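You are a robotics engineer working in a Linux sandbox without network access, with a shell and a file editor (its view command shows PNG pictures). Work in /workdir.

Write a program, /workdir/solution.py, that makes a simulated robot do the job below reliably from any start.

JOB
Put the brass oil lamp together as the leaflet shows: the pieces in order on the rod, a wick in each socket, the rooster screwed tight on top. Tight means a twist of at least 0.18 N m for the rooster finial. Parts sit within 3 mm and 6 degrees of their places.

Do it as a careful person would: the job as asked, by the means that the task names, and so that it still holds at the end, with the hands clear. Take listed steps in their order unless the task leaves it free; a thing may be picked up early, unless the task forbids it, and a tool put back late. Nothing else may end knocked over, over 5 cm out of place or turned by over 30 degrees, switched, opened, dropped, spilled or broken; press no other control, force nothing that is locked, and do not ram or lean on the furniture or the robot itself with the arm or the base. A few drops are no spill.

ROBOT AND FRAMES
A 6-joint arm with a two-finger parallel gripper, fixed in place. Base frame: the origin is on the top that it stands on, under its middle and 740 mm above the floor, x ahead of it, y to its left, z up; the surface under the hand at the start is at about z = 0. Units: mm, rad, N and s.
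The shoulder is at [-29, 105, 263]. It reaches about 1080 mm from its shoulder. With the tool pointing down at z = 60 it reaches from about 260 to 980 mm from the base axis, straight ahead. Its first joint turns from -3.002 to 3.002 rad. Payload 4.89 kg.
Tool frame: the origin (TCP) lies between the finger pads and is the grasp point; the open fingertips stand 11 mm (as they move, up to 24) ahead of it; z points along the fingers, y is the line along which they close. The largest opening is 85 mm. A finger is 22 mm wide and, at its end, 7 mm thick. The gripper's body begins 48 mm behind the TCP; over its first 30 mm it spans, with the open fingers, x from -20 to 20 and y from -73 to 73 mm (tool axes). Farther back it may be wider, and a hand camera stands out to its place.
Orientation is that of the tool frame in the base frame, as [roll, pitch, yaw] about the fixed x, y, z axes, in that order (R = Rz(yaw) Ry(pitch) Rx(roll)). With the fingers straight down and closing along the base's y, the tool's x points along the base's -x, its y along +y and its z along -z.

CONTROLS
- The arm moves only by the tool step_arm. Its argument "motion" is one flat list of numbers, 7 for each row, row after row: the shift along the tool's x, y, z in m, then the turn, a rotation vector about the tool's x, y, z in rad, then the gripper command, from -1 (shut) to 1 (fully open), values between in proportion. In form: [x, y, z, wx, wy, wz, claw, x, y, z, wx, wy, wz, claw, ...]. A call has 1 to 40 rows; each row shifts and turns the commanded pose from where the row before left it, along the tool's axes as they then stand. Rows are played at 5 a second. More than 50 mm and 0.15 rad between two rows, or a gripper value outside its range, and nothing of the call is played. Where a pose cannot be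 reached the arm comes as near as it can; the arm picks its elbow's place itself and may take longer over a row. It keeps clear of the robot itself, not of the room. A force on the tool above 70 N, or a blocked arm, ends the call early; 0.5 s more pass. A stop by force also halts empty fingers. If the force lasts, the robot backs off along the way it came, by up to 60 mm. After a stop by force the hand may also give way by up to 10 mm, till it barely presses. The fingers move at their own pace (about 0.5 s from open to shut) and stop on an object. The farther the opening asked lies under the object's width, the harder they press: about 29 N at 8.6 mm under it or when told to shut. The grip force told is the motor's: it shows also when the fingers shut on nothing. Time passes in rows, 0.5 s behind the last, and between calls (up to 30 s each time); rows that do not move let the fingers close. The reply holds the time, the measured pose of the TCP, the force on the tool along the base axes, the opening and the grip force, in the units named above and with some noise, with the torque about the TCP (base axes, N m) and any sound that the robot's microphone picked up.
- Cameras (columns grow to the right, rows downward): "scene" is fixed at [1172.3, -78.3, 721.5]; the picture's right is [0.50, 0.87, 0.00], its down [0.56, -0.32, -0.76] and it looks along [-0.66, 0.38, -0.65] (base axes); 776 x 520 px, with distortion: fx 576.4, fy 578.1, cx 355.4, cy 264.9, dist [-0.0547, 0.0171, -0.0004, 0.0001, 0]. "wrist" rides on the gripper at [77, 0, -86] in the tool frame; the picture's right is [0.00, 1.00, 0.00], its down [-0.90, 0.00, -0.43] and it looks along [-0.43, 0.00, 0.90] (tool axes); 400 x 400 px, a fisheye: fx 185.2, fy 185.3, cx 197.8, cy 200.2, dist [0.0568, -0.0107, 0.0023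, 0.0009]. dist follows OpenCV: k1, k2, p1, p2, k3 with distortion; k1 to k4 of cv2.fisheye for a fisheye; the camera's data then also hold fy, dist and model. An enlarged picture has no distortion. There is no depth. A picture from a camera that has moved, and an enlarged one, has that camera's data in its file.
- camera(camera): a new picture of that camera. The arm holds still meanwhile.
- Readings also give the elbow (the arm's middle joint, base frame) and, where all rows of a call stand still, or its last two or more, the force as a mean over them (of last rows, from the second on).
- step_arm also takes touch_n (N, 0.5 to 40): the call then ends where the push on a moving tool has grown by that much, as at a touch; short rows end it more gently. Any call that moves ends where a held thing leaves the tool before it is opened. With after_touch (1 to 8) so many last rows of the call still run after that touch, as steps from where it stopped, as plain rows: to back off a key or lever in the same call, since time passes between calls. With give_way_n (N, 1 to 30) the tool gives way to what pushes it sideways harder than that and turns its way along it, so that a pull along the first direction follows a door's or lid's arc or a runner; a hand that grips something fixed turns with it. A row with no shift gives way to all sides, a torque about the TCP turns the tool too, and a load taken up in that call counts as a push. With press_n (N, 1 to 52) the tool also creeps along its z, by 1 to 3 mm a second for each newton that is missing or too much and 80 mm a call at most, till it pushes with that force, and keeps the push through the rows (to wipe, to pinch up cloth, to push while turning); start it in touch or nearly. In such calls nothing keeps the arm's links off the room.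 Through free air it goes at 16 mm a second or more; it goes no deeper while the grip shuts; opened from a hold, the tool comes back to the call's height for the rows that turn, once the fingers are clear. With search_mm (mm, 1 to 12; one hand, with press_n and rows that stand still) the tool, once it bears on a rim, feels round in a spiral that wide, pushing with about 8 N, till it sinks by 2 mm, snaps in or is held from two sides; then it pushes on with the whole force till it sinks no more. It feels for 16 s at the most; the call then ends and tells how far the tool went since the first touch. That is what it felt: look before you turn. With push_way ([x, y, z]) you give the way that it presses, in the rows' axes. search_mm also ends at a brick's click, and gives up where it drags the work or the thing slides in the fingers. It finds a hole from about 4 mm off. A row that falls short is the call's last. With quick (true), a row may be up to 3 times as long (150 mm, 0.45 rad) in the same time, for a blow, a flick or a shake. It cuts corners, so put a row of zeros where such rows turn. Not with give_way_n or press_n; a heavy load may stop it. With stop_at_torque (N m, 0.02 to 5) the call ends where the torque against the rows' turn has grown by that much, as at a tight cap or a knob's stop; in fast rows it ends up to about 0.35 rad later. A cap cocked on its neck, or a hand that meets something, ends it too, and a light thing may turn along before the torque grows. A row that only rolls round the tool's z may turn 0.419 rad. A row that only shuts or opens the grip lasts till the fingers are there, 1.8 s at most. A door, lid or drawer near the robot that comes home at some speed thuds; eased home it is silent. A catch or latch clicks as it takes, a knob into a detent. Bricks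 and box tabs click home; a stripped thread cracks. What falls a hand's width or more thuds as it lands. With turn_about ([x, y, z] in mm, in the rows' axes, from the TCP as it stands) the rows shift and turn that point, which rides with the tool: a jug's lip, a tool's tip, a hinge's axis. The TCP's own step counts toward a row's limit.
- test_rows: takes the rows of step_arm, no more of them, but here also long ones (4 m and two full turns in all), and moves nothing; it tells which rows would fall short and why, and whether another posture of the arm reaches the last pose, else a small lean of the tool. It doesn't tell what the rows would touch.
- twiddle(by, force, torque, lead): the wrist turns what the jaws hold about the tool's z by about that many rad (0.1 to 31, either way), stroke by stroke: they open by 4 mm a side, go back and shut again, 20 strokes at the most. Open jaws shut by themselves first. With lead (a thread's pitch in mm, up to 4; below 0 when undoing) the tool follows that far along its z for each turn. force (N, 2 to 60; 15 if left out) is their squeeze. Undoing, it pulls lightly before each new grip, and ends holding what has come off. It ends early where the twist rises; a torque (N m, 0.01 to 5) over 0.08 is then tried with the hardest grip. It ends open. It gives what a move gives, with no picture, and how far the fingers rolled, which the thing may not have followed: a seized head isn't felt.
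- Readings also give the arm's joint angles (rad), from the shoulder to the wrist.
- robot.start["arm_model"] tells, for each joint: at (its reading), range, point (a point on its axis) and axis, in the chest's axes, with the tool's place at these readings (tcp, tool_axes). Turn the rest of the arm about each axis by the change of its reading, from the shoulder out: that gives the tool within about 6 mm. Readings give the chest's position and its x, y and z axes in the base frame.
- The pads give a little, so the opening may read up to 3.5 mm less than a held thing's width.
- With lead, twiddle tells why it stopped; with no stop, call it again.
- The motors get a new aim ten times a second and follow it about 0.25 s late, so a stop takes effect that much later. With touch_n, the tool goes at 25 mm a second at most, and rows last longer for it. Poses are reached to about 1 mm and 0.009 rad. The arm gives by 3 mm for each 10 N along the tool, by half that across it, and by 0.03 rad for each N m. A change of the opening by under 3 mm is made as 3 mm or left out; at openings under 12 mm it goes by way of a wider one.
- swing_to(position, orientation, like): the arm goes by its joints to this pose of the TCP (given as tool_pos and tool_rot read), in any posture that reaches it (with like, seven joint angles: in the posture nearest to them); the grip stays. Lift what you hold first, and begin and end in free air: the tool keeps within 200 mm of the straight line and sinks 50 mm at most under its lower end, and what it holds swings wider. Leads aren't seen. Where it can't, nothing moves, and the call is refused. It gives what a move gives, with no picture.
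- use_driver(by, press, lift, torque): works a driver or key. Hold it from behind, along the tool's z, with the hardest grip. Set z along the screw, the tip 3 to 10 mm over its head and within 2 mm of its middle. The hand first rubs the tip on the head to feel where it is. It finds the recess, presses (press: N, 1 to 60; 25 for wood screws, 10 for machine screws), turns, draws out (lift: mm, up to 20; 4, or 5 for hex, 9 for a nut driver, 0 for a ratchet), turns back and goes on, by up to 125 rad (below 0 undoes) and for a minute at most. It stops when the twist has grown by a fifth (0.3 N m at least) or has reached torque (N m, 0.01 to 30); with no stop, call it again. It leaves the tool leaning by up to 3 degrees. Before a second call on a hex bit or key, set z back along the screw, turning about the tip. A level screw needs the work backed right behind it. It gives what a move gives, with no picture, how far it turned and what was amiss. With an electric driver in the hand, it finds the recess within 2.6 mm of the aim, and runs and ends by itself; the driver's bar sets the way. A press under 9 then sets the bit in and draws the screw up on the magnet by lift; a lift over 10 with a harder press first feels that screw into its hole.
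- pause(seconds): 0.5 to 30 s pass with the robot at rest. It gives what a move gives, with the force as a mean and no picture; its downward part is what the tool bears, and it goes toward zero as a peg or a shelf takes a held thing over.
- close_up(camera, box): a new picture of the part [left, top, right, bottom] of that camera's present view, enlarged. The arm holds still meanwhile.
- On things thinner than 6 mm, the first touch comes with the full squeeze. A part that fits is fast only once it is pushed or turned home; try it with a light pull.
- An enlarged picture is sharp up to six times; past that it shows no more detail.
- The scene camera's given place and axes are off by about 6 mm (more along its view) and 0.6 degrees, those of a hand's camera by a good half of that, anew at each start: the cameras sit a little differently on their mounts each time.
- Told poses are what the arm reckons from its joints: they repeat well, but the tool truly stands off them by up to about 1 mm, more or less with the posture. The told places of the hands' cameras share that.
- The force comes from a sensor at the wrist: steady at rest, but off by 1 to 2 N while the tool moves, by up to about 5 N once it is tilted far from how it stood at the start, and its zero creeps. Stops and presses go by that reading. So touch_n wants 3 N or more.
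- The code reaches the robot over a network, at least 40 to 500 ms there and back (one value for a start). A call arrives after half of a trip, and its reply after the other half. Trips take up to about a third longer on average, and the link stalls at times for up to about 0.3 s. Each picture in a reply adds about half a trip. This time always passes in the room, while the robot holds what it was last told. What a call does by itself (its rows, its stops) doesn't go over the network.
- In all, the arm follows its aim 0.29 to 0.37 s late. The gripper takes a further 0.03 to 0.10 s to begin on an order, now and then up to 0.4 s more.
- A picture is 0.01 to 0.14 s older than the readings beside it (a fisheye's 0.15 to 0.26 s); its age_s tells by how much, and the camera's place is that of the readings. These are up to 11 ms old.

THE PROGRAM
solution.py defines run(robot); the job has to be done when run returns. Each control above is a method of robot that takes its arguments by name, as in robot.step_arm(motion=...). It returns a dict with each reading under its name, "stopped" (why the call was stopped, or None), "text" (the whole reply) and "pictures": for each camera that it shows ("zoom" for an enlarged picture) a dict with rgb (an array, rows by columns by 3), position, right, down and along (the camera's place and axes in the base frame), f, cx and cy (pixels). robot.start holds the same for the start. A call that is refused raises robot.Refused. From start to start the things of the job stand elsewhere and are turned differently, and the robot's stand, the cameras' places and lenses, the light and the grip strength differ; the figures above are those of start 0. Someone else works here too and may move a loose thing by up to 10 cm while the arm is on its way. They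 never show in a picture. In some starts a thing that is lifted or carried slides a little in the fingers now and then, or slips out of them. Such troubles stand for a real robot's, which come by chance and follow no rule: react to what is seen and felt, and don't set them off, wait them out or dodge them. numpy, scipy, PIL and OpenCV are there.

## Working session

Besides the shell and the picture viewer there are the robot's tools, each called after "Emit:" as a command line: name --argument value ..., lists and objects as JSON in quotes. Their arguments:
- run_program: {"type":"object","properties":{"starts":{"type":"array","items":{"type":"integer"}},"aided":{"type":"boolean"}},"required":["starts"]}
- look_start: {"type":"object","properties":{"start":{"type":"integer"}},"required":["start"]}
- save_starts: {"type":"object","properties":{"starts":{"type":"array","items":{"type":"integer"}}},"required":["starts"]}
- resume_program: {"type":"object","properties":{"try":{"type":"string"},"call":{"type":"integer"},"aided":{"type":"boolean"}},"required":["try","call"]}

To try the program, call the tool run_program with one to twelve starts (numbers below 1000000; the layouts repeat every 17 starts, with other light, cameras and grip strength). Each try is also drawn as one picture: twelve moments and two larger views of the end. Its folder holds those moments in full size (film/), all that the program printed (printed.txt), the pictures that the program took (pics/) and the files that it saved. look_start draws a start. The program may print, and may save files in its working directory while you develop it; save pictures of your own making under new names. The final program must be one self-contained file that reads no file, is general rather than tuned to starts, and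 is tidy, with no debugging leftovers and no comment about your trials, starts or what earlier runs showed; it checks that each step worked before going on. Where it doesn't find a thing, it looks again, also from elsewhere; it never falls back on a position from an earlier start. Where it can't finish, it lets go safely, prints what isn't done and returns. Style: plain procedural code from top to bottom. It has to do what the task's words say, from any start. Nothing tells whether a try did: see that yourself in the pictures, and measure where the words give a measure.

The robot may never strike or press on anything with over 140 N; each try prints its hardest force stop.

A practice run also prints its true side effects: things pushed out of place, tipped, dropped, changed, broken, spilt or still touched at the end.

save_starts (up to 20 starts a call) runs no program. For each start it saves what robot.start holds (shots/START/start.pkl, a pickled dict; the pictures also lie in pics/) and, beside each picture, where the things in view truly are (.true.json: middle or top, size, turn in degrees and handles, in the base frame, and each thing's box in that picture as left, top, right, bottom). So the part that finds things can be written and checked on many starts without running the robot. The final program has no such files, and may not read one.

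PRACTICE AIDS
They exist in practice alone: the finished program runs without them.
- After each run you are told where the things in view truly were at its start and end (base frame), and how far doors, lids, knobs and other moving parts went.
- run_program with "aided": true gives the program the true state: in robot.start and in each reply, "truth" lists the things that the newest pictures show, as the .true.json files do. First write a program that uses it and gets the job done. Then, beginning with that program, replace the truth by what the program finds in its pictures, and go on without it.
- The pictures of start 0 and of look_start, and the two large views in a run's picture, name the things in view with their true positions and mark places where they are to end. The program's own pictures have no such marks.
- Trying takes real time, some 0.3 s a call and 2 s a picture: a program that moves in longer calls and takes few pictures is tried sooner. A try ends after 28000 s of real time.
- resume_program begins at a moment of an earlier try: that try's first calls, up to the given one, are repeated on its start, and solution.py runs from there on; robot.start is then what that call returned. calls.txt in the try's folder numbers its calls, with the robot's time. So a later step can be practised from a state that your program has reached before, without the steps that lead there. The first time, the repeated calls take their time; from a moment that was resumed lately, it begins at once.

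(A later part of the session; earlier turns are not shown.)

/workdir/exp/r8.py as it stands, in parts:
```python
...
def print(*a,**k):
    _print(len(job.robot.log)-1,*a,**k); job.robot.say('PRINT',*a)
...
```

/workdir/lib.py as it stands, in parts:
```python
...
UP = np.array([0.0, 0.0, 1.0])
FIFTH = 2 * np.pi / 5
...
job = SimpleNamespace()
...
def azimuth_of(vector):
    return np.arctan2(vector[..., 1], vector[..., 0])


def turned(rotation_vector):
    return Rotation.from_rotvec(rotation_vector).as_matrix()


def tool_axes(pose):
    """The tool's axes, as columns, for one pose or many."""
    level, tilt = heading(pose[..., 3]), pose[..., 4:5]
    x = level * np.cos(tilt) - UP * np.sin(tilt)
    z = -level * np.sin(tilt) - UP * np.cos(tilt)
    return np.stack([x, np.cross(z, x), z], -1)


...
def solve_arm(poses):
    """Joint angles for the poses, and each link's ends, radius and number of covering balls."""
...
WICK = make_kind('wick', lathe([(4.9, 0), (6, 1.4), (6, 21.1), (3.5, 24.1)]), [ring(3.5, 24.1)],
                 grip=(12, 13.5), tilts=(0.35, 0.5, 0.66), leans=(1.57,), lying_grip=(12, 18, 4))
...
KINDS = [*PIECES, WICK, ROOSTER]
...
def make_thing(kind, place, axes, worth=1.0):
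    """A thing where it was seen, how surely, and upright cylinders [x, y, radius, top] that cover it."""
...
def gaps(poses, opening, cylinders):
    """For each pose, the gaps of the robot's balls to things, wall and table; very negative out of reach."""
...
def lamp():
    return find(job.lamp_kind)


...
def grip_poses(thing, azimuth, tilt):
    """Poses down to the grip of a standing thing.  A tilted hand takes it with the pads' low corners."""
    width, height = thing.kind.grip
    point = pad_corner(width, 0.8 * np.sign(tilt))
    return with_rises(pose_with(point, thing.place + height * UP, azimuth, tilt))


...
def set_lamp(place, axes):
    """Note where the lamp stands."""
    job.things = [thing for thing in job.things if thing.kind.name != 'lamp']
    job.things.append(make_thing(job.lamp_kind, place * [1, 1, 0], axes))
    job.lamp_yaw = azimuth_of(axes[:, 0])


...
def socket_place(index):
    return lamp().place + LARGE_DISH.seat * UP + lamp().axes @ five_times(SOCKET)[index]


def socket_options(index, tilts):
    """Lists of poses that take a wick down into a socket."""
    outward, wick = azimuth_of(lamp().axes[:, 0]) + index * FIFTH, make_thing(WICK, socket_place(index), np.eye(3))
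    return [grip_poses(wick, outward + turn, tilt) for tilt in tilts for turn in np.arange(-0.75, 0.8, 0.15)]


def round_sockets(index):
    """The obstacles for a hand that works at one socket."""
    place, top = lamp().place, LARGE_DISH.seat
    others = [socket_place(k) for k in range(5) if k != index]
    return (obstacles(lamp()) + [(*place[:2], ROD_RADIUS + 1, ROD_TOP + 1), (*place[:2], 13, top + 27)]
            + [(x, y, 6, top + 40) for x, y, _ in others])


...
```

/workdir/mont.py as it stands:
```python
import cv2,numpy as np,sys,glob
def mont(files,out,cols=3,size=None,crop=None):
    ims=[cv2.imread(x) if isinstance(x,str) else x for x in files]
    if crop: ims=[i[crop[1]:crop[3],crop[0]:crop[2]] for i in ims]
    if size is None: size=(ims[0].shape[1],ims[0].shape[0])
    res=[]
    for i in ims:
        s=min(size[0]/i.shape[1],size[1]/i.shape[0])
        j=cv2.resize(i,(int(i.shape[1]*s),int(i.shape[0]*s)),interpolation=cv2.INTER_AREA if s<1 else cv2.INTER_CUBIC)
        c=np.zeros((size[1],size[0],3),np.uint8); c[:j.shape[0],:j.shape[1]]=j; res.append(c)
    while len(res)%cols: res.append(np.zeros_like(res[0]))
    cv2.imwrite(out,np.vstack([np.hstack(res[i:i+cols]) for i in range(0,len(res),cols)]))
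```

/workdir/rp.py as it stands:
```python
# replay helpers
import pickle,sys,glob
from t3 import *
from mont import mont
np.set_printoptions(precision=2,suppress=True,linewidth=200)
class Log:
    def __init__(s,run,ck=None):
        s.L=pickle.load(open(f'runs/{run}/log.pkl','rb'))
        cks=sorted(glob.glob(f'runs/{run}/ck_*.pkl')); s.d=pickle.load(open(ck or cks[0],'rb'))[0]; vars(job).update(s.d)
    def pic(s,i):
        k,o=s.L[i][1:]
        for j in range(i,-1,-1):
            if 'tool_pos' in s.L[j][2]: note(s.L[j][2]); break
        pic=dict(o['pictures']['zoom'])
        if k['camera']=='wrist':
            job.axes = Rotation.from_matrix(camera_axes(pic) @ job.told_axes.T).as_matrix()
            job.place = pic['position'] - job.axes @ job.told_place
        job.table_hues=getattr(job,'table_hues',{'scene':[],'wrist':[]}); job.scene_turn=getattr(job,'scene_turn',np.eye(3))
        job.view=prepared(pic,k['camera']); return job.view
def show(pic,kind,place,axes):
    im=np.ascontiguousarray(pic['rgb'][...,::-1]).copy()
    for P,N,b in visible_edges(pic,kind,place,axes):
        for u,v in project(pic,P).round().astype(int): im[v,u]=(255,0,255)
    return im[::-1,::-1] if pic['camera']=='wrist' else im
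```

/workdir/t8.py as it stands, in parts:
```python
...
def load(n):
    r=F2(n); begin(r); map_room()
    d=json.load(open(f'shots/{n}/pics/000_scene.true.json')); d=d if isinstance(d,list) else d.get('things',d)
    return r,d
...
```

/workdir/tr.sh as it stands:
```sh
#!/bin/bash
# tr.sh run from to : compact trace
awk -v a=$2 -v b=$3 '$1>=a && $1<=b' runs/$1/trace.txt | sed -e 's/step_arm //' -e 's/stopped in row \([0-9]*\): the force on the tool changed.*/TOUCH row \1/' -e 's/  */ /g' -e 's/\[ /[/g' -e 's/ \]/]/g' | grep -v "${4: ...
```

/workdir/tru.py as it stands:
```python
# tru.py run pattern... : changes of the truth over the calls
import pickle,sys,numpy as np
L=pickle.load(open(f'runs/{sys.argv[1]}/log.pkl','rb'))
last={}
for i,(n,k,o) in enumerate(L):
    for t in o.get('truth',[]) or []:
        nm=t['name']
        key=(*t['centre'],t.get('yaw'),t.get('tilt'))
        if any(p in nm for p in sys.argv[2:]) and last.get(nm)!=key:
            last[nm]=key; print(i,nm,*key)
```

```bash
cd /workdir; ./tr.sh 029_start1007 366 374 "ZZZ" 175;  ./tr.sh 029_start1007 398 404 "ZZZ" 175; ./tr.sh 029_start1007 443 449 "ZZZ" 175; ./tr.sh 029_start1007 465 474 "ZZZ" 175; python3 tru.py 029_start1007 cone | head -30; ./tr.sh 029_start1019 369 375; ./tr.sh 025_start8 336 342
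```

```text
366 grasp<pick_up t 613.2 n 5 [571.2 -64.7 61.] err [1.1 -0.2 -0.4] F [0.8 -0.1 0.7] T [0.07 0.14 0.1] w 52.0 
367 settle<grasp t 615.1 n 3 [571.4 -64.5 42.5] err [1.3 -0. 0.1] F [0.1 -0.1 0.8] T [0.04 0.04 0.08] w 52.0 
368 settle<grasp t 616.5 n 3 [570.3 -64.4 33.1] err [1.6 -0.1 -0.5] F [0.4 0. 0.3] T [0.08 0.01 0.12] w 52.0 
369 settle<grasp t 617.8 n 3 [570.4 -64.4 29.] err [1.9 -0.3 -0.3] F [-0. 0.2 0.5] T [0.04 0.06 0.08] w 52.0 
370 settle<grasp t 619.1 n 3 [569.2 -64.1 27.2] err [1.1 -0.1 0.5] F [0. 0. 0.5] T [0.03 0.05 0.06] w 52.0 
371 fit check_place<grasp cone bead [577.66 -64.53 -0.32] d [0.55 -0.08 -0.28] turn [0. 0. 0.] share 0.87
372 grip<grasp t 620.5 n 2 [569. -64.4 28.1] err [0.9 -0.4 1.4] F [-0.6 -0.4 4.7] T [0.2 0.01 0.14] w 34.0 
373 grasp<pick_up t 621.7 n 5 [571.9 -64.5 47.8] err [1.3 0. -0.6] F [0.6 0.1 0.5] T [0.04 0.11 0.05] w 0.0 stopped in row 4: the held thing left the tool; the commanded pose 
373 PRINT Trouble: the cone bead has slipped out of the fingers.
374 grip<recover t 623.2 n 2 [571.9 -64.4 47.8] err [0. 0.1 0.] F [0.4 0.2 -0.] T [0.02 0.06 0.04] w 46.4 
398 settle<grasp t 659.1 n 3 [598.1 -71.9 34.1] err [0.3 0.1 0.2] F [-0.1 -0. 0.6] T [-0.04 -0.01 0.03] w 52.4 
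399 settle<grasp t 660.4 n 3 [598.2 -71.8 30.1] err [0.3 -0.2 0.9] F [-0.8 0.3 0.4] T [-0.04 -0.12 0.05] w 52.4 
400 settle<grasp t 661.7 n 3 [598.2 -70.8 27.1] err [0.3 0.5 1.] F [0. 0.4 0.2] T [-0.06 -0.02 0.03] w 52.4 
401 fit check_place<grasp cone bead [600.94 -67.82 0.45] d [-0.28 0.09 0.48] turn [0. 0. 0.] share 0.81
402 grip<grasp t 663.1 n 2 [598.2 -70.7 27.2] err [0.3 0.6 1.1] F [-0.3 0.4 0.3] T [-0.06 0.01 0.04] w 33.2 
403 grasp<pick_up t 664.4 n 5 [598.1 -71.5 48.9] err [0.2 -0.1 -0.1] F [-0.2 0.2 0.1] T [-0.03 -0.08 0.02] w 0.0 stopped in row 5: the held thing left the tool; the commanded 
403 PRINT Trouble: the cone bead has slipped out of the fingers.
404 grip<recover t 665.9 n 2 [598.1 -71.5 48.8] err [0. 0. -0.1] F [-0.4 0. 0.] T [-0.02 -0.06 0.02] w 45.2 
443 settle<grasp t 734.7 n 3 [400.4 -191.4 29.] err [-0.4 -0. -0.3] F [-1. 0.7 2.1] T [0.11 -0.2 0.18] w 52.4 
444 settle<grasp t 736.0 n 3 [400.6 -191.3 27.] err [-0.4 -0. 0.3] F [-0.7 0.8 2.2] T [0.05 -0.15 0.15] w 52.4 
445 fit check_place<grasp cone bead [400.56 -199.51 -0.3] d [-0.12 -1.17 -0.26] turn [0. 0. 0.] share 0.88
446 grasp<pick_up t 737.5 n 3 [400.3 -192.2 25.8] err [-0.7 0.2 -0.3] F [-0.8 1. 2.1] T [0.01 -0.11 0.13] w 52.4 
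447 grip<grasp t 738.7 n 2 [400.4 -192.3 26.] err [-0.6 0.1 -0.1] F [-0.9 0.9 2.6] T [0.07 -0.18 0.19] w 33.7 
448 grasp<pick_up t 740.1 n 5 [400.3 -192.3 48.6] err [-0.3 0.2 0.2] F [-0.8 0.8 1.6] T [0.06 -0.09 0.08] w 0.0 stopped in row 5: the held thing left the tool; the commanded p
448 PRINT Trouble: the cone bead has slipped out of the fingers.
449 grip<recover t 741.4 n 2 [400.3 -192.3 48.6] err [0. 0. 0.] F [-0.6 0.7 1.8] T [0.02 -0.14 0.12] w 45.6 
465 grip<grasp t 770.1 n 2 [400. -191.8 25.7] err [-0.8 0.1 -0.5] F [-0.8 0.8 1.6] T [-0.03 -0.18 0.16] w 33.2 
466 grasp<pick_up t 771.8 n 5 [400. -191.9 48.3] err [-1. 0.2 -0.1] F [-1.1 1.1 0.5] T [0.02 -0.12 0.12] w 33.2 
467 fit check_held<grasp cone bead [400.66 -199.31 22.32] d [0.02 -0.04 0.1] turn [0. 0. 0.] share 0.8
467 fit check_held<grasp cone bead [400.65 -199.95 22.19] d [0.01 -0.68 -0.04] turn [-0.5 -0. 1.6] share 0.85
467 fit check_held<grasp cone bead [400.64 -199.95 22.19] d [0.01 -0.68 -0.04] turn [-0.4 -0. 1.6] share 0.85
468 travel<thread_on t 776.3 n 18 [605.1 -180.3 306.] err [-0.3 -0. -0.6] F [0.3 0.6 -0.4] T [0.05 0.02 0.08] w 33.2 
469 fit check_held<thread_on cone bead [612.36 -183.14 279.96] d [-0.02 -0. -0.05] turn [0. 0. 0.] share 0.76
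469 fit check_held<thread_on cone bead [612.96 -183.37 279.83] d [0.57 -0.23 -0.18] turn [-0.1 -0.4 0.8] share 0.83
469 fit check_held<thread_on cone bead [612.93 -183.36 279.84] d [0.55 -0.22 -0.18] turn [-0.1 -0.4 7.4] share 0.84
470 locate_rod<thread_on t 778.2 n 5 [593.8 -210.1 276.2] err [-0.7 0.3 -0.4] F [-0.4 0.4 0.] T [0.01 0.05 0.05] w 33.2 
472 locate_rod<thread_on t 780.4 n 7 [616.1 -149.9 275.8] err [-0.2 0.3 -0.8] F [-0.2 0.9 -0.2] T [-0.02 0.03 0.02] w 33.2 
474 fit check_held<thread_on cone bead [623.05 -152.55 249.83] d [0. 0. 0.] turn [0. 0. 0.] share 0.77
474 fit check_held<thread_on cone bead [623.75 -152.83 249.67] d [0.71 -0.28 -0.16] turn [-0.1 -0.4 1.] share 0.85
474 fit check_held<thread_on cone bead [623.74 -152.81 249.67] d [0.69 -0.26 -0.16] turn [-0.1 -0.4 0.9] share 0.85
0 cone bead 578.0 -65.0 10.0 39.0 0
372 cone bead 580.0 -64.0 11.0 34.0 2
373 cone bead 601.0 -67.0 10.0 73.0 0
403 cone bead 601.0 -68.0 10.0 73.0 0
428 cone bead 601.0 -68.0 32.0 73.0 0
430 cone bead 400.0 -201.0 79.0 -17.0 3
431 cone bead 400.0 -200.0 44.0 -17.0 3
433 cone bead 400.0 -200.0 22.0 -17.0 0
434 cone bead 400.0 -200.0 10.0 -17.0 0
447 cone bead 400.0 -201.0 10.0 -20.0 0
448 cone bead 400.0 -200.0 10.0 -23.0 0
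466 cone bead 400.0 -201.0 32.0 -23.0 0
468 cone bead 613.0 -183.0 290.0 47.0 0
469 cone bead 613.0 -184.0 290.0 47.0 0
470 cone bead 602.0 -213.0 260.0 47.0 0
472 cone bead 624.0 -153.0 260.0 47.0 0
475 cone bead 612.0 -183.0 268.0 47.0 0
476 cone bead 613.0 -183.0 259.0 47.0 0
477 cone bead 612.0 -183.0 254.0 47.0 0
478 cone bead 612.0 -183.0 252.0 47.0 0
479 cone bead 612.0 -183.0 237.0 47.0 0
480 cone bead 612.0 -183.0 224.0 47.0 0
481 cone bead 612.0 -183.0 219.0 47.0 0
482 cone bead 613.0 -183.0 219.0 47.0 0
544 cone bead 613.0 -184.0 219.0 47.0 0
545 cone bead 613.0 -185.0 219.0 46.0 0
547 cone bead 613.0 -184.0 219.0 46.0 0
596 cone bead 613.0 -184.0 219.0 45.0 0
369 settle<grasp t 594.2 n 3 [170.2 302. 34.6] err [-5.4 1.4 -0.6] F [0.9 0.8 0.9] T [-0.08 0.18 -0.14] w 52.4 
370 settle<grasp t 595.5 n 3 [170.3 302.1 28.2] err [-5.5 1.3 -1.3] F [1.2 0.7 1.2] T [-0.06 0.23 -0.11] w 52.4 
371 settle<grasp t 596.9 n 3 [170. 302. 27.2] err [-5.8 1.2 -0.5] F [0.8 0.8 1.2] T [-0.06 0.21 -0.11] w 52.4 
372 fit check_place<grasp cone bead [177.49 301.2 0.15] d [0.17 0.23 0.17] turn [0. 0. 0.] share 0.92
373 grip<grasp t 598.4 n 2 [169.8 303.1 28.4] err [-6. 2.3 0.7] F [-0.1 0.4 5.3] T [0.02 0. -0.12] w 34.1 
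374 grasp<pick_up t 599.5 n 5 [165.5 304.2 47.] err [-5.1 1.8 -1.5] F [0.8 0.3 0.5] T [-0.03 0.11 -0.11] w 0.0 stopped in row 4: the held thing left the tool; the commanded pose is now the m
374 PRINT Trouble: the cone bead has slipped out of the fingers.
375 grip<recover t 601.0 n 2 [165.5 304.2 47.1] err [0. 0. 0.1] F [0.8 0.5 0.] T [-0.06 0.09 -0.13] w 45.9 
336 settle<grasp t 636.8 n 3 [247.6 -361. 33.6] err [1.8 -0.9 -0.4] F [1.6 0.4 1.] T [0.02 0.11 -0.12] w 52.5 
337 settle<grasp t 638.5 n 3 [246.9 -360.5 28.7] err [1.4 -1.1 -0.6] F [1.3 0.4 1.3] T [0.03 0.05 -0.08] w 52.5 
338 settle<grasp t 640.0 n 3 [247.7 -359.6 26.5] err [1.7 -0.4 -0.5] F [1.2 0.4 1.3] T [0.01 0.02 -0.07] w 52.5 
339 fit check_place<grasp cone bead [242.49 -364.57 0.56] d [0.47 0.31 0.59] turn [0. 0. 0.] share 0.94
340 grip<grasp t 642.1 n 2 [248.3 -360.1 28.2] err [2.3 -0.9 1.2] F [1.6 0.9 3.4] T [-0.08 0.08 -0.11] w 33.9 
341 grasp<pick_up t 643.5 n 5 [249.9 -360.6 47.6] err [2. -0.6 -0.8] F [1.4 0.4 0.8] T [-0.02 0.09 -0.11] w 0.0 stopped in row 4: the held thing left the tool; the commanded pose is now the 
341 PRINT Trouble: the cone bead has slipped out of the fingers.
342 grip<recover t 645.2 n 2 [249.9 -360.6 47.6] err [0. 0. 0.] F [1.5 0.4 0.7] T [-0.02 0.11 -0.13] w 46.1 
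```

```bash
cd /workdir; grep -h "grip<grasp" runs/029_*/trace.txt | sed -e 's/.* w //' | awk '{print $1}' | sort -n | awk '$1>28 && $1<38' | tr '\n' ' '
```

```text
29.5 29.5 30.0 30.7 30.8 30.8 30.9 31.3 31.3 31.5 31.5 31.6 31.6 32.8 33.2 33.2 33.2 33.2 33.2 33.2 33.2 33.2 33.2 33.2 33.2 33.2 33.2 33.2 33.2 33.2 33.2 33.2 33.2 33.2 33.2 33.2 33.2 33.2 33.2 33.5 33.5 33.6 33.6 33.6 33.6 33.6 33.6 33.6 33.6 33.6 33.6 33.6 33.6 33.6 33.7 34.0 34.0 34.0 34.0 34.1 35.5 35.6 35.6 35.9 35.9 
```

```bash
cd /workdir; cat t7.py | head -50; cat > t10.py <<'E'
from rp import *
l=Log('029_start11','runs/029_start11/ck_0246.pkl')
K={k.name:k for k in KINDS}
job.held=None
job.lamp_kind=[t for t in job.things if t.kind.name=='lamp'][0].kind
print(lamp().place, azimuth_of(lamp().axes[:,0]))
for index in (3,4):
    outward, wick = azimuth_of(lamp().axes[:, 0]) + index * FIFTH, make_thing(WICK, socket_place(index), np.eye(3))
    print(index,wick.place)
    for tilt in (0.2,0.35,0.5,0.66):
        row=[]
        for turn in np.arange(-1.5,1.55,0.15):
            P=grip_poses(wick,outward+turn,tilt)
            g=gaps(P,28,round_sockets(index)); row.append(g.min())
        print(tilt,np.round(row).astype(int))
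    P=grip_poses(wick,outward,0.35); print(solve_arm(P)[0])
E
python3 t10.py; python3 - <<'E'
import json,glob
for n in range(17):
    f=glob.glob(f'/workdir/shots/{n}/pics/*scene*.true.json')[0]
    d=json.load(open(f)); d=d if isinstance(d,list) else d.get('things',d)
    for t in d:
        if 'foot' in t['name']: print(n,t['centre'], round(((t['centre'][0]-60)**2+t['centre'][1]**2)**.5))
E
```

```text
from t3 import *
import lib as S
np.set_printoptions(precision=0,suppress=True,linewidth=220)
class F2(Fake):
    log=[0]
    def say(s,*a): pass
    def step_arm(s,motion,**k):
        r=Fake.step_arm(s,motion,**k); r['contact_force']=[0,0,0]; return r
def why(options,opening,cyl):
    o=np.array(options); m=merits(o,opening,cyl); k=m.argmax()
    if m[k]>20: return f'({o[k,0,4]})'
    ps=o[k]; b=ps[-1].copy(); b[:3]-=BACK_OFF*tool_axes(b)[:,2]; ps=ps
    g=gaps(ps,opening,cyl); i,j=np.unravel_index(g.argmin(),g.shape); M,R,J=robot_balls(ps,opening,load_balls()); nb=M.shape[1]
    if g.min()==-500: return f'<reach {np.round(J[i],1)}>'
    part=j//nb; j%=nb; nh=len(hand_balls(opening))
    return f'<{["thing","wall","table"][part]} pose{i} ball{j if j<nh else "A%d"%(j-nh-len(load_balls()))} at {M[i,j]} tilt {ps[0,4]:.2f}>'
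for n in map(int,sys.argv[1:]):
    r=F2(n); begin(r); map_room(); park(); out=[]
    d=json.load(open(f'shots/{n}/pics/000_scene.true.json')); d=d if isinstance(d,list) else d.get('things',d)
    N={'oil lamp foot':FOOT,'tall baluster':TALL_BALUSTER,'flat lamp collar':COLLAR,'large oil dish':LARGE_DISH,'ball bead':BALL,'waisted baluster':WAISTED_BALUSTER,'small oil dish':SMALL_DISH,'cone bead':CONE,'lamp wick':WICK}
    for t in d:
        c=np.array(t['centre']); yaw=np.radians(t['yaw'])
        if t['name'] in N: job.things.append(make_thing(N[t['name']],c*[1,1,0],turned((yaw-np.radians(18))*UP)))
        if 'rooster' in t['name']: rc,ryaw=c,yaw; job.things.append(make_thing(ROOSTER,c-32*heading(yaw-np.pi/2)+5*UP,turned((yaw-np.pi)*UP)@ROOSTER.rests[1]))
        if 'rack' in t['name'] and not job.rack: job.rack=[(*(c+s*heading(yaw))[:2],24,14) for s in np.linspace(-55,55,8)]
    miss=[k.name for k in [FOOT,*KINDS] if len(known(k))<(5 if k is WICK else 1)]
    t0=time.time(); S.inspect=lambda *a:None; p0=lamp().place; rm=room_round_lamp(p0); make_room(); out.append(f'room {rm:.0f} shift {lamp().place-p0} {time.time()-t0:.1f}s')
    def grip_merit(k,tilts):
        if not known(k): return None,'--'
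        t=find(k); m=merits(grip_options(t,tilts),grip_width(t)+16,obstacles(t)).max()
        txt=f'{m:.0f}'+''
        if m<15: txt+=f'/{merits(fetch_options(t),grip_width(t)+16,obstacles(t)).max():.0f}'+why(fetch_options(t),grip_width(t)+16,obstacles(t))
        try:
            poses,op=plan_grip(t,tilts); w=find_way(here(),poses[0],op)
            if w is None: txt+='!way'
            else:
                pose=poses[-1]; ax=tool_axes(pose); job.place,job.axes=poses[-2][:3],ax
                job.held=make_thing(k,ax.T@(t.place-pose[:3]),ax.T@t.axes); job.width=grip_width(t); job.taken_tilt=pose[4]
        except Trouble: txt+='!!'
        forget(t); return t,txt
    def go(pose):
        w=find_way(here(),pose,job.width); job.place,job.axes=pose[:3],tool_axes(pose); return '' if w is not None else '!way2'
    for p in PIECES:
        t,txt=grip_merit(p,p.tilts)
        if job.held and job.taken_tilt not in p.tilts:
            try: txt+=go(plan_put_down(job.taken_tilt)[1][1])
            except Trouble: txt+='!put'
        elif job.held:
            try: txt+=go(on_rod(ROD_TOP+HOVER+30,azimuth_at_rod(p)))
            except Trouble: txt+='!rod'
[345.15 180.85   0.  ] -0.3896849705285559
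3 [303.66 170.76 104.  ]
0.2 [-14  -9  -5  -2  -1   0  -3  -4 -10 -14 -17 -19 -20 -19 -16 -13  -8  -3  -5  -9 -14]
0.35 [  -8   -3   -4   -4   -1   -6 -500 -500 -500 -500 -500 -500 -500 -500 -500 -500 -500 -500  -16   -3   -8]
0.5 [  -2    0  -12  -21  -25  -22 -500 -500 -500 -500 -500 -500 -500 -500 -500 -500 -500 -500 -500  -12   -2]
0.66 [   1    1    1  -16  -31 -500 -500 -500 -500 -500 -500 -500 -500 -500 -500 -500 -500 -500 -500  -16    1]
[[ 0.1  -0.75  2.63  2.22  1.52 -0.13]
 [ 0.1  -0.65  2.74  2.44  1.52 -0.13]
 [ 0.1  -0.51  2.82  2.65  1.52 -0.13]
 [ 0.1  -0.4   2.85  2.8   1.52 -0.13]
 [ 0.1  -0.29  2.88  2.94  1.52 -0.13]]
4 [341.92 138.28 104.  ]
0.2 [ -14   -9   -5   -4   -3    0   -3   -4   -5   -4   -2   -4   -5   -4   -3    0   -1   -2   -5   -9 -500]
0.35 [-500 -500 -500 -500 -500 -500 -500 -500  -12    1   14   13   11    8    4    2    0   -1   -1   -3 -500]
0.5 [-500 -500 -500 -500 -500 -500 -500 -500 -500  -14    7   14   13    9    6    3    1    0    0    0 -500]
0.66 [-500 -500 -500 -500 -500 -500 -500 -500 -500 -500    4   15   15   11    8    5    3    1    1 -500 -500]
[[-0.3  -0.55  2.45  1.82  1.23 -1.81]
 [-0.3  -0.47  2.56  2.01  1.23 -1.81]
 [-0.3  -0.38  2.63  2.16  1.23 -1.81]
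 [-0.3  -0.32  2.66  2.26  1.23 -1.81]
 [-0.3  -0.26  2.69  2.35  1.23 -1.81]]
0 [500.0, 315.0, 119.0] 541
1 [572.0, -284.0, 119.0] 585
2 [460.0, 349.0, 119.0] 531
3 [420.0, 108.0, 119.0] 376
4 [612.0, -185.0, 119.0] 582
5 [258.0, -525.0, 119.0] 561
6 [163.0, 554.0, 119.0] 563
7 [568.0, 282.0, 119.0] 581
8 [295.0, -544.0, 119.0] 593
9 [522.0, 368.0, 119.0] 591
10 [801.0, -205.0, 119.0] 769
11 [344.0, 181.0, 119.0] 337
12 [584.0, -196.0, 119.0] 559
13 [219.0, 493.0, 119.0] 518
14 [298.0, -536.0, 119.0] 586
15 [311.0, -459.0, 119.0] 523
16 [230.0, 580.0, 119.0] 604
```

```bash
cd /workdir; cat > t10.py <<'E'
from rp import *
l=Log('029_start11','runs/029_start11/ck_0246.pkl')
print([ (j['range']) for j in l.L[0][2]['arm_model']['joints']] if 'joints' in l.L[0][2]['arm_model'] else l.L[0][2]['arm_model'])
job.held=None
job.lamp_kind=[t for t in job.things if t.kind.name=='lamp'][0].kind
job.things=[t for t in job.things if t.kind.name=='lamp']
for place in ([344,181,0],[378,202,0],[420,108,0],[801,-205,0]):
    print(place)
    for tilts in ([0.35],[0.2],[0.5],[0.66]):
        row=[]
        for b in np.radians(np.arange(0,360,10)):
            set_lamp(np.array(place,float),turned(b*UP))
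            o=np.array(socket_options(0,tilts)); o=np.concatenate([o,o[:,-1:]],1); o[:,-1,:3]-=45*tool_axes(o[:,-1])[...,2]
            row.append(gaps(o.reshape(-1,5),28,round_sockets(0)).min(1).reshape(o.shape[:2]).min(1).max())
        print(tilts,np.clip(np.round(row),-99,99).astype(int))
E
python3 t10.py
```

```text
{'at': [1.02573, 0.15324, 0.0, 1.81462, 1.96716, 1.5708, 1.02573], 'range': [[-2.96706, 2.96706], [-1.65806, 1.95477], [0.0, 0.0], [0.03491, 2.86234], [-1.15192, 4.76475], [-2.96706, 2.96706], [-3.05433, 3.05433]], 'point': [[60.0, 0.0, 0.0], [-58.0, 71.5, 0.0], [-58.0, 71.5, 0.0], [87.7, 59.1, 420.1], [275.1, 368.2, 268.4], [166.5, 434.1, 268.4], [218.3, 519.5, 168.4]], 'axis': [[0.0, 0.0, 1.0], [-0.8551, 0.5185, 0.0], [0.0, 0.0, 0.0], [-0.8551, 0.5185, 0.0], [0.8551, -0.5185, 0.0], [-0.5185, -0.8551, 0.0008], [-0.0004, -0.0007, -1.0]], 'slides': [False, False, False, False, False, False, False], 'tcp': [218.2, 519.4, 26.3], 'tool_axes': [[-1.0, 0.0, 0.0004], [0.0, 1.0, -0.0007], [-0.0004, -0.0007, -1.0]]}
[344, 181, 0]
[0.35] [ 13  11  13  14  14  14  14  14  14  14  14  14  14  13   8   4   2  -8  -4   0 -99 -99 -12   2   4   8  13  14  14  14  14  14  14  14  14  14]
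[0.2] [ 0  0  0  0  0  0  0  0  0  0  0  0  0  0  0  0  0  0  0  0  0 -4  0  0  0  0  0  0  0  0  0  0  0  0  0  0]
[0.5] [ 14  13  14  15  15  15  15  15  15  15  15  15  15  15  13   9   3  -8 -24 -26 -99 -99 -99   3   6   9  13  15  15  15  15  15  15  15  15  15]
[0.66] [ 15  15  15  16  16  16  16  16  16  16  16  16  16  16  15  15   8   5 -17 -38 -99 -99 -99   4   8  11  15  16  16  16  16  16  16  16  16  15]
[378, 202, 0]
[0.35] [13 11 13 14 14 14 14 14 14 14 14 14 14 14 14 13 11  8  9  8  4  2  4  8 11 14 14 14 14 14 14 14 14 14 14 14]
[0.2] [0 0 0 0 0 0 0 0 0 0 0 0 0 0 0 0 0 0 0 0 0 0 0 0 0 0 0 0 0 0 0 0 0 0 0 0]
[0.5] [ 14  13  14  15  15  15  15  15  15  15  15  15  15  15  15  14  13   7   3  -3  -7 -99   3   6   9  13  15  15  15  15  15  15  15  15  15  15]
[0.66] [ 15  15  15  15  16  16  16  16  16  16  16  16  16  16  16  16  15  11   8   5 -10 -99  -8   5  11  15  15  16  16  16  16  16  16  16  16  16]
[420, 108, 0]
[0.35] [13 14 14 14 14 14 14 14 14 14 14 14 14 14 14 14 13  8  4  2  2  4 10 13 14 14 14 14 14 14 14 14 14 14 14 13]
[0.2] [0 0 0 0 0 0 0 0 0 0 0 0 0 0 0 0 0 0 0 0 0 0 0 0 0 0 0 0 0 0 0 0 0 0 0 0]
[0.5] [ 13  14  15  15  15  15  15  15  15  15  15  15  15  15  15  14  13   6   3 -10 -10   3   6  13  14  15  15  15  15  15  15  15  15  15  14  13]
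[0.66] [ 15  15  16  16  16  16  16  16  16  16  16  16  16  16  16  15  11   8   5 -99 -99   5   8  11  15  16  16  16  16  16  16  16  16  16  15  15]
[801, -205, 0]
[0.35] [ 8 13 14 14 14 14 14 14 14 14 14 14 14 14 14 14 14 14 14 14 14 14 14 14 14 14 14 14 14 14 14 14 11  8  2  4]
[0.2] [0 0 0 0 0 0 0 0 0 0 0 0 0 0 0 0 0 0 0 0 0 0 0 0 0 0 0 0 0 0 0 0 0 0 0 0]
[0.5] [  3   6   9  14  15  15  15  15  15  15  15  15  15  15  15  15  15  15  15  15  15  15  15  15  15  15  15  15  15  15  13   9   6 -99 -99 -99]
[0.66] [-99   5   8  11  15  16  16  16  16  16  16  16  16  16  16  16  16  16  16  16  16  16  16  16  16  16  16  16  16  15  11   8 -99 -99 -99 -99]
```

```bash
cd /workdir; grep -h "PRINT Trouble" runs/029_*/trace.txt runs/025_*/trace.txt | sed -e 's/^[0-9]* PRINT Trouble: //' | sort | uniq -c | sort -rn; grep "PRINT\|CHECKP" runs/029_start1013/trace.txt | cut -c1-120; ./tr.sh 029_start1013 372 412 "fit check_held" 170
```

```text
     10 the cone bead has slipped out of the fingers.
      8 the hand has no room to reach the socket.
      8 the arm did not get where it was sent (None).
      7 the wick does not go into its socket.
      6 the wick is not between the open fingers.
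      4 the rooster is not between the open fingers.
      4 the cone bead does not stay upright.
      3 the tall baluster has slipped out of the fingers.
      2 the waisted baluster has slipped out of the fingers.
      1 the wick is not seen in its socket.
      1 the wick does not sit in the fingers as it should.
      1 the waisted baluster does not sit in the fingers as it should.
      1 the tall baluster is not between the open fingers.
      1 the rooster has slipped out of the fingers.
      1 the large dish is not between the open fingers.
      1 the flat collar is not between the open fingers.
      1 the ball bead is not between the open fingers.
      1 the ball bead has slipped out of the fingers.
0 CHECKPOINT look_round 
30 CHECKPOINT make_room 
38 CHECKPOINT mount tall baluster
52 PRINT Trouble: the tall baluster has slipped out of the fingers.
80 PRINT Trouble: the tall baluster has slipped out of the fingers.
161 CHECKPOINT mount flat collar
230 CHECKPOINT mount large dish
260 CHECKPOINT set_wick 0
285 CHECKPOINT set_wick 1
310 CHECKPOINT set_wick 2
337 CHECKPOINT set_wick 3
364 CHECKPOINT set_wick 4
385 PRINT Trouble: the wick is not between the open fingers.
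420 PRINT Trouble: the wick is not between the open fingers.
436 PRINT Trouble: the wick is not between the open fingers.
456 PRINT Trouble: the wick does not sit in the fingers as it should.
474 PRINT Trouble: the wick is not between the open fingers.
490 PRINT Trouble: the wick is not between the open fingers.
506 PRINT Trouble: the wick is not between the open fingers.
557 CHECKPOINT mount ball bead
601 CHECKPOINT mount waisted baluster
631 CHECKPOINT mount small dish
663 CHECKPOINT mount cone bead
677 PRINT Trouble: the cone bead has slipped out of the fingers.
714 CHECKPOINT start_rooster 
779 CHECKPOINT run_rooster_down 
827 CHECKPOINT tighten_rooster 
841 CHECKPOINT park 
842 PRINT The lamp is assembled and the rooster is tight.
373 rec scene lamp [769.2 -173.5 85.3] 0.78
373 rec scene cone bead [791.1 -71. 9.3] 0.8
373 rec scene ball bead [626.6 44.4 13.] 0.82
373 rec scene wick [831.8 -51.6 6.] 0.64
374 rec scene small dish [1071.7 -186.1 11.4] 0.9
375 rec scene waisted baluster [971.9 -163.8 15.8] 0.73
375 rec scene cone bead [828.2 -174.4 14.] 0.35
376 rec scene rooster [879.3 215.6 12.6] 0.57
377 travel<inspect t 602.5 n 21 [832.1 -53.5 146.5] err [-0. 0.4 1.] F [0.6 0. -0.8] T [0.03 0.02 0.] w 27.7 
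378 rec wrist cone bead [792.7 -70.3 9.3] 0.81
378 rec wrist wick [831.8 -44.5 11.6] 0.51
378 rec wrist none [834. -58. 12.]
379 travel<grasp t 606.7 n 13 [834.7 -42.6 159.1] err [-0.4 -0.1 1.] F [0.5 -0.4 0.] T [0.07 0.14 -0.07] w 27.7 
380 grasp<pick_up t 611.2 n 5 [835.8 -43.3 74.] err [0.7 -0.8 0.9] F [0.8 -0.5 -0.1] T [0.1 0.15 -0.08] w 27.7 
381 settle<grasp t 613.1 n 3 [836. -42.7 55.] err [0.9 -0.2 0.9] F [0.9 -0.6 0.] T [0.13 0.13 -0.09] w 27.7 
382 settle<grasp t 614.6 n 3 [835.1 -42.5 45.7] err [1.1 -0.1 1.2] F [0.9 -0.5 -0.1] T [0.08 0.14 -0.06] w 27.7 
383 settle<grasp t 615.9 n 3 [835. -42.6 40.2] err [1.1 -0.2 0.8] F [0.9 -0.4 -0.1] T [0.09 0.15 -0.08] w 27.7 
384 settle<grasp t 617.2 n 3 [834.7 -42.6 38.2] err [0.8 -0.3 0.9] F [0.9 -0.4 -0.1] T [0.08 0.12 -0.06] w 27.7 
385 fit check_place<grasp wick [831.71 -46.61 -0.03] d [-0.06 -2.11 -0.03] turn [0. 0. 0.] share 0.16
385 fit check_place<grasp wick [833.48 -45.74 0.02] d [-1.29 -1.25 0.02] turn [0. 0. 0.] share 0.15
385 fit check_place<grasp wick [831.64 -42.4 0.02] d [-1.63 -0.51 0.03] turn [0. 0. 0.] share 0.13
385 fit check_place<grasp wick [829.46 -43.13 0.03] d [-0.81 -1.24 0.03] turn [0. 0. 0.] share 0.11
385 fit check_place<grasp wick [828.51 -44.37 0.02] d [-0.26 0.12 0.02] turn [0. 0. 0.] share 0.1
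385 fit check_place<grasp wick [831.53 -46.67 -0.08] d [1.26 0.42 -0.08] turn [0. 0. 0.] share 0.16
385 fit check_place<grasp wick [832.33 -46.91 0.01] d [-0.94 0.18 0.01] turn [0. 0. 0.] share 0.16
385 PRINT Trouble: the wick is not between the open fingers.
386 recover<attempt t 621.0 n 9 [835.3 -42.5 98.] err [-0.3 0.8 0.2] F [0.9 -0.4 -0.4] T [0.07 0.16 -0.09] w 27.7 
387 travel<park t 627.1 n 27 [573.3 104.2 403.3] err [3.6 1.1 3.3] F [-0.2 0.1 -0.2] T [0.02 0.07 -0.01] w 27.7 
389 rec scene lamp [769.2 -173.5 85.3] 0.78
389 rec scene cone bead [791.1 -70.9 9.3] 0.8
389 rec scene ball bead [626.7 44.4 13.] 0.83
389 rec scene wick [831.8 -51.7 6.] 0.64
390 rec scene small dish [1071.7 -186.1 11.4] 0.88
391 rec scene waisted baluster [971.9 -163.8 15.8] 0.7
391 rec scene cone bead [828.2 -174.4 13.9] 0.35
392 rec scene rooster [879.3 215.6 12.6] 0.58
393 travel<inspect t 637.2 n 16 [833. -53.5 145.8] err [0.9 0.5 0.3] F [0.6 -0.1 -0.2] T [-0.03 0.04 0.01] w 27.7 
394 rec wrist cone bead [792.7 -70.3 9.3] 0.83
394 rec wrist wick [832.5 -50.8 6.] 0.51
395 travel<grasp t 639.1 n 3 [833.5 -52.5 145.8] err [0.6 0.6 0.3] F [0.1 -0.2 -0.] T [0.07 -0.03 0.] w 27.7 
396 grasp<pick_up t 643.7 n 5 [832.6 -52.5 60.9] err [-0.3 0.6 0.4] F [0.2 -0.1 -0.1] T [0.01 0.03 0.01] w 27.7 
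397 settle<grasp t 645.5 n 3 [832.5 -52.4 41.8] err [-0.4 0.7 0.3] F [0.2 -0.4 -0.1] T [0.08 0.06 0.02] w 27.7 
398 settle<grasp t 647.0 n 3 [833.6 -53.2 32.9] err [-0. 0.7 0.5] F [0. -0.1 -0.] T [0.04 -0.02 0.01] w 27.7 
399 settle<grasp t 648.3 n 3 [832.6 -52.7 27.3] err [-0.6 1.1 -0.] F [0.4 -0.3 -0.2] T [0.04 0.06 0.01] w 27.7 
400 settle<grasp t 649.6 n 3 [833.3 -53.5 26.6] err [-0.3 0.6 1.] F [0.2 -0.2 -0.] T [0.04 0.05 0.] w 27.7 
401 fit check_place<grasp wick [831.69 -39.95 6.06] d [1.47 -0.55 0.05] turn [-0. -0. -3.9] share 0.88
402 grasp<pick_up t 651.0 n 3 [834.9 -53.5 25.7] err [-0.1 0.8 1.2] F [0.2 -0.2 -0.2] T [0.06 0.04 0.] w 27.7 ['the forearm leant on something, up to 9 N']
403 grip<grasp t 652.4 n 2 [834.7 -53.4 25.8] err [-0.3 0.9 1.3] F [0.1 -0.2 -0.3] T [0.03 -0.01 0.] w 11.7 ['the forearm leant on something, up to 9 N']
404 grasp<pick_up t 654.1 n 5 [834. -52.9 48.4] err [-0.4 0.8 0.9] F [0.3 -0.4 -0.3] T [0.06 0.04 -0.02] w 11.7 ['the forearm leant on something, up to 8 N']
406 travel<put_down t 659.3 n 21 [560.6 -201. 98.7] err [-0.6 1.2 2.9] F [0.6 -0.1 -0.5] T [0.01 0.04 0.03] w 11.7 
407 put_down<pick_up t 660.8 n 4 [561. -201.2 64.] err [-0.2 1. 3.2] F [0.2 -0.6 -0.4] T [0.07 0.02 0.01] w 11.7 
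408 put_down<pick_up t 662.8 n 5 [560.5 -200.9 41.2] err [-0.7 1.3 3.4] F [0. -0.2 -0.1] T [0.02 0.01 0.01] w 11.7 
409 put_down<pick_up t 666.5 n 21 [560.2 -200.6 25.7] err [-1. 1.6 11.9] F [-0.2 0.1 0.3] T [0. -0.03 0.01] w 11.7 TOUCH row 15
410 grip<let_go t 667.8 n 2 [560.2 -200.6 25.6] err [0. 0. -0.1] F [-0.2 -0.1 0.2] T [0.03 -0.01 0.01] w 23.8 
411 let_go<put_down t 669.7 n 6 [561.2 -201.3 70.6] err [0.5 -0.6 0.] F [-0. -0.1 -0.3] T [0.04 -0.01 0.] w 23.8 
412 travel<inspect t 676.4 n 30 [568.1 -211.3 146.3] err [2.1 -0.7 -0.2] F [-0.5 1.2 0.6] T [-0.12 -0.01 0.05] w 27.7 
```

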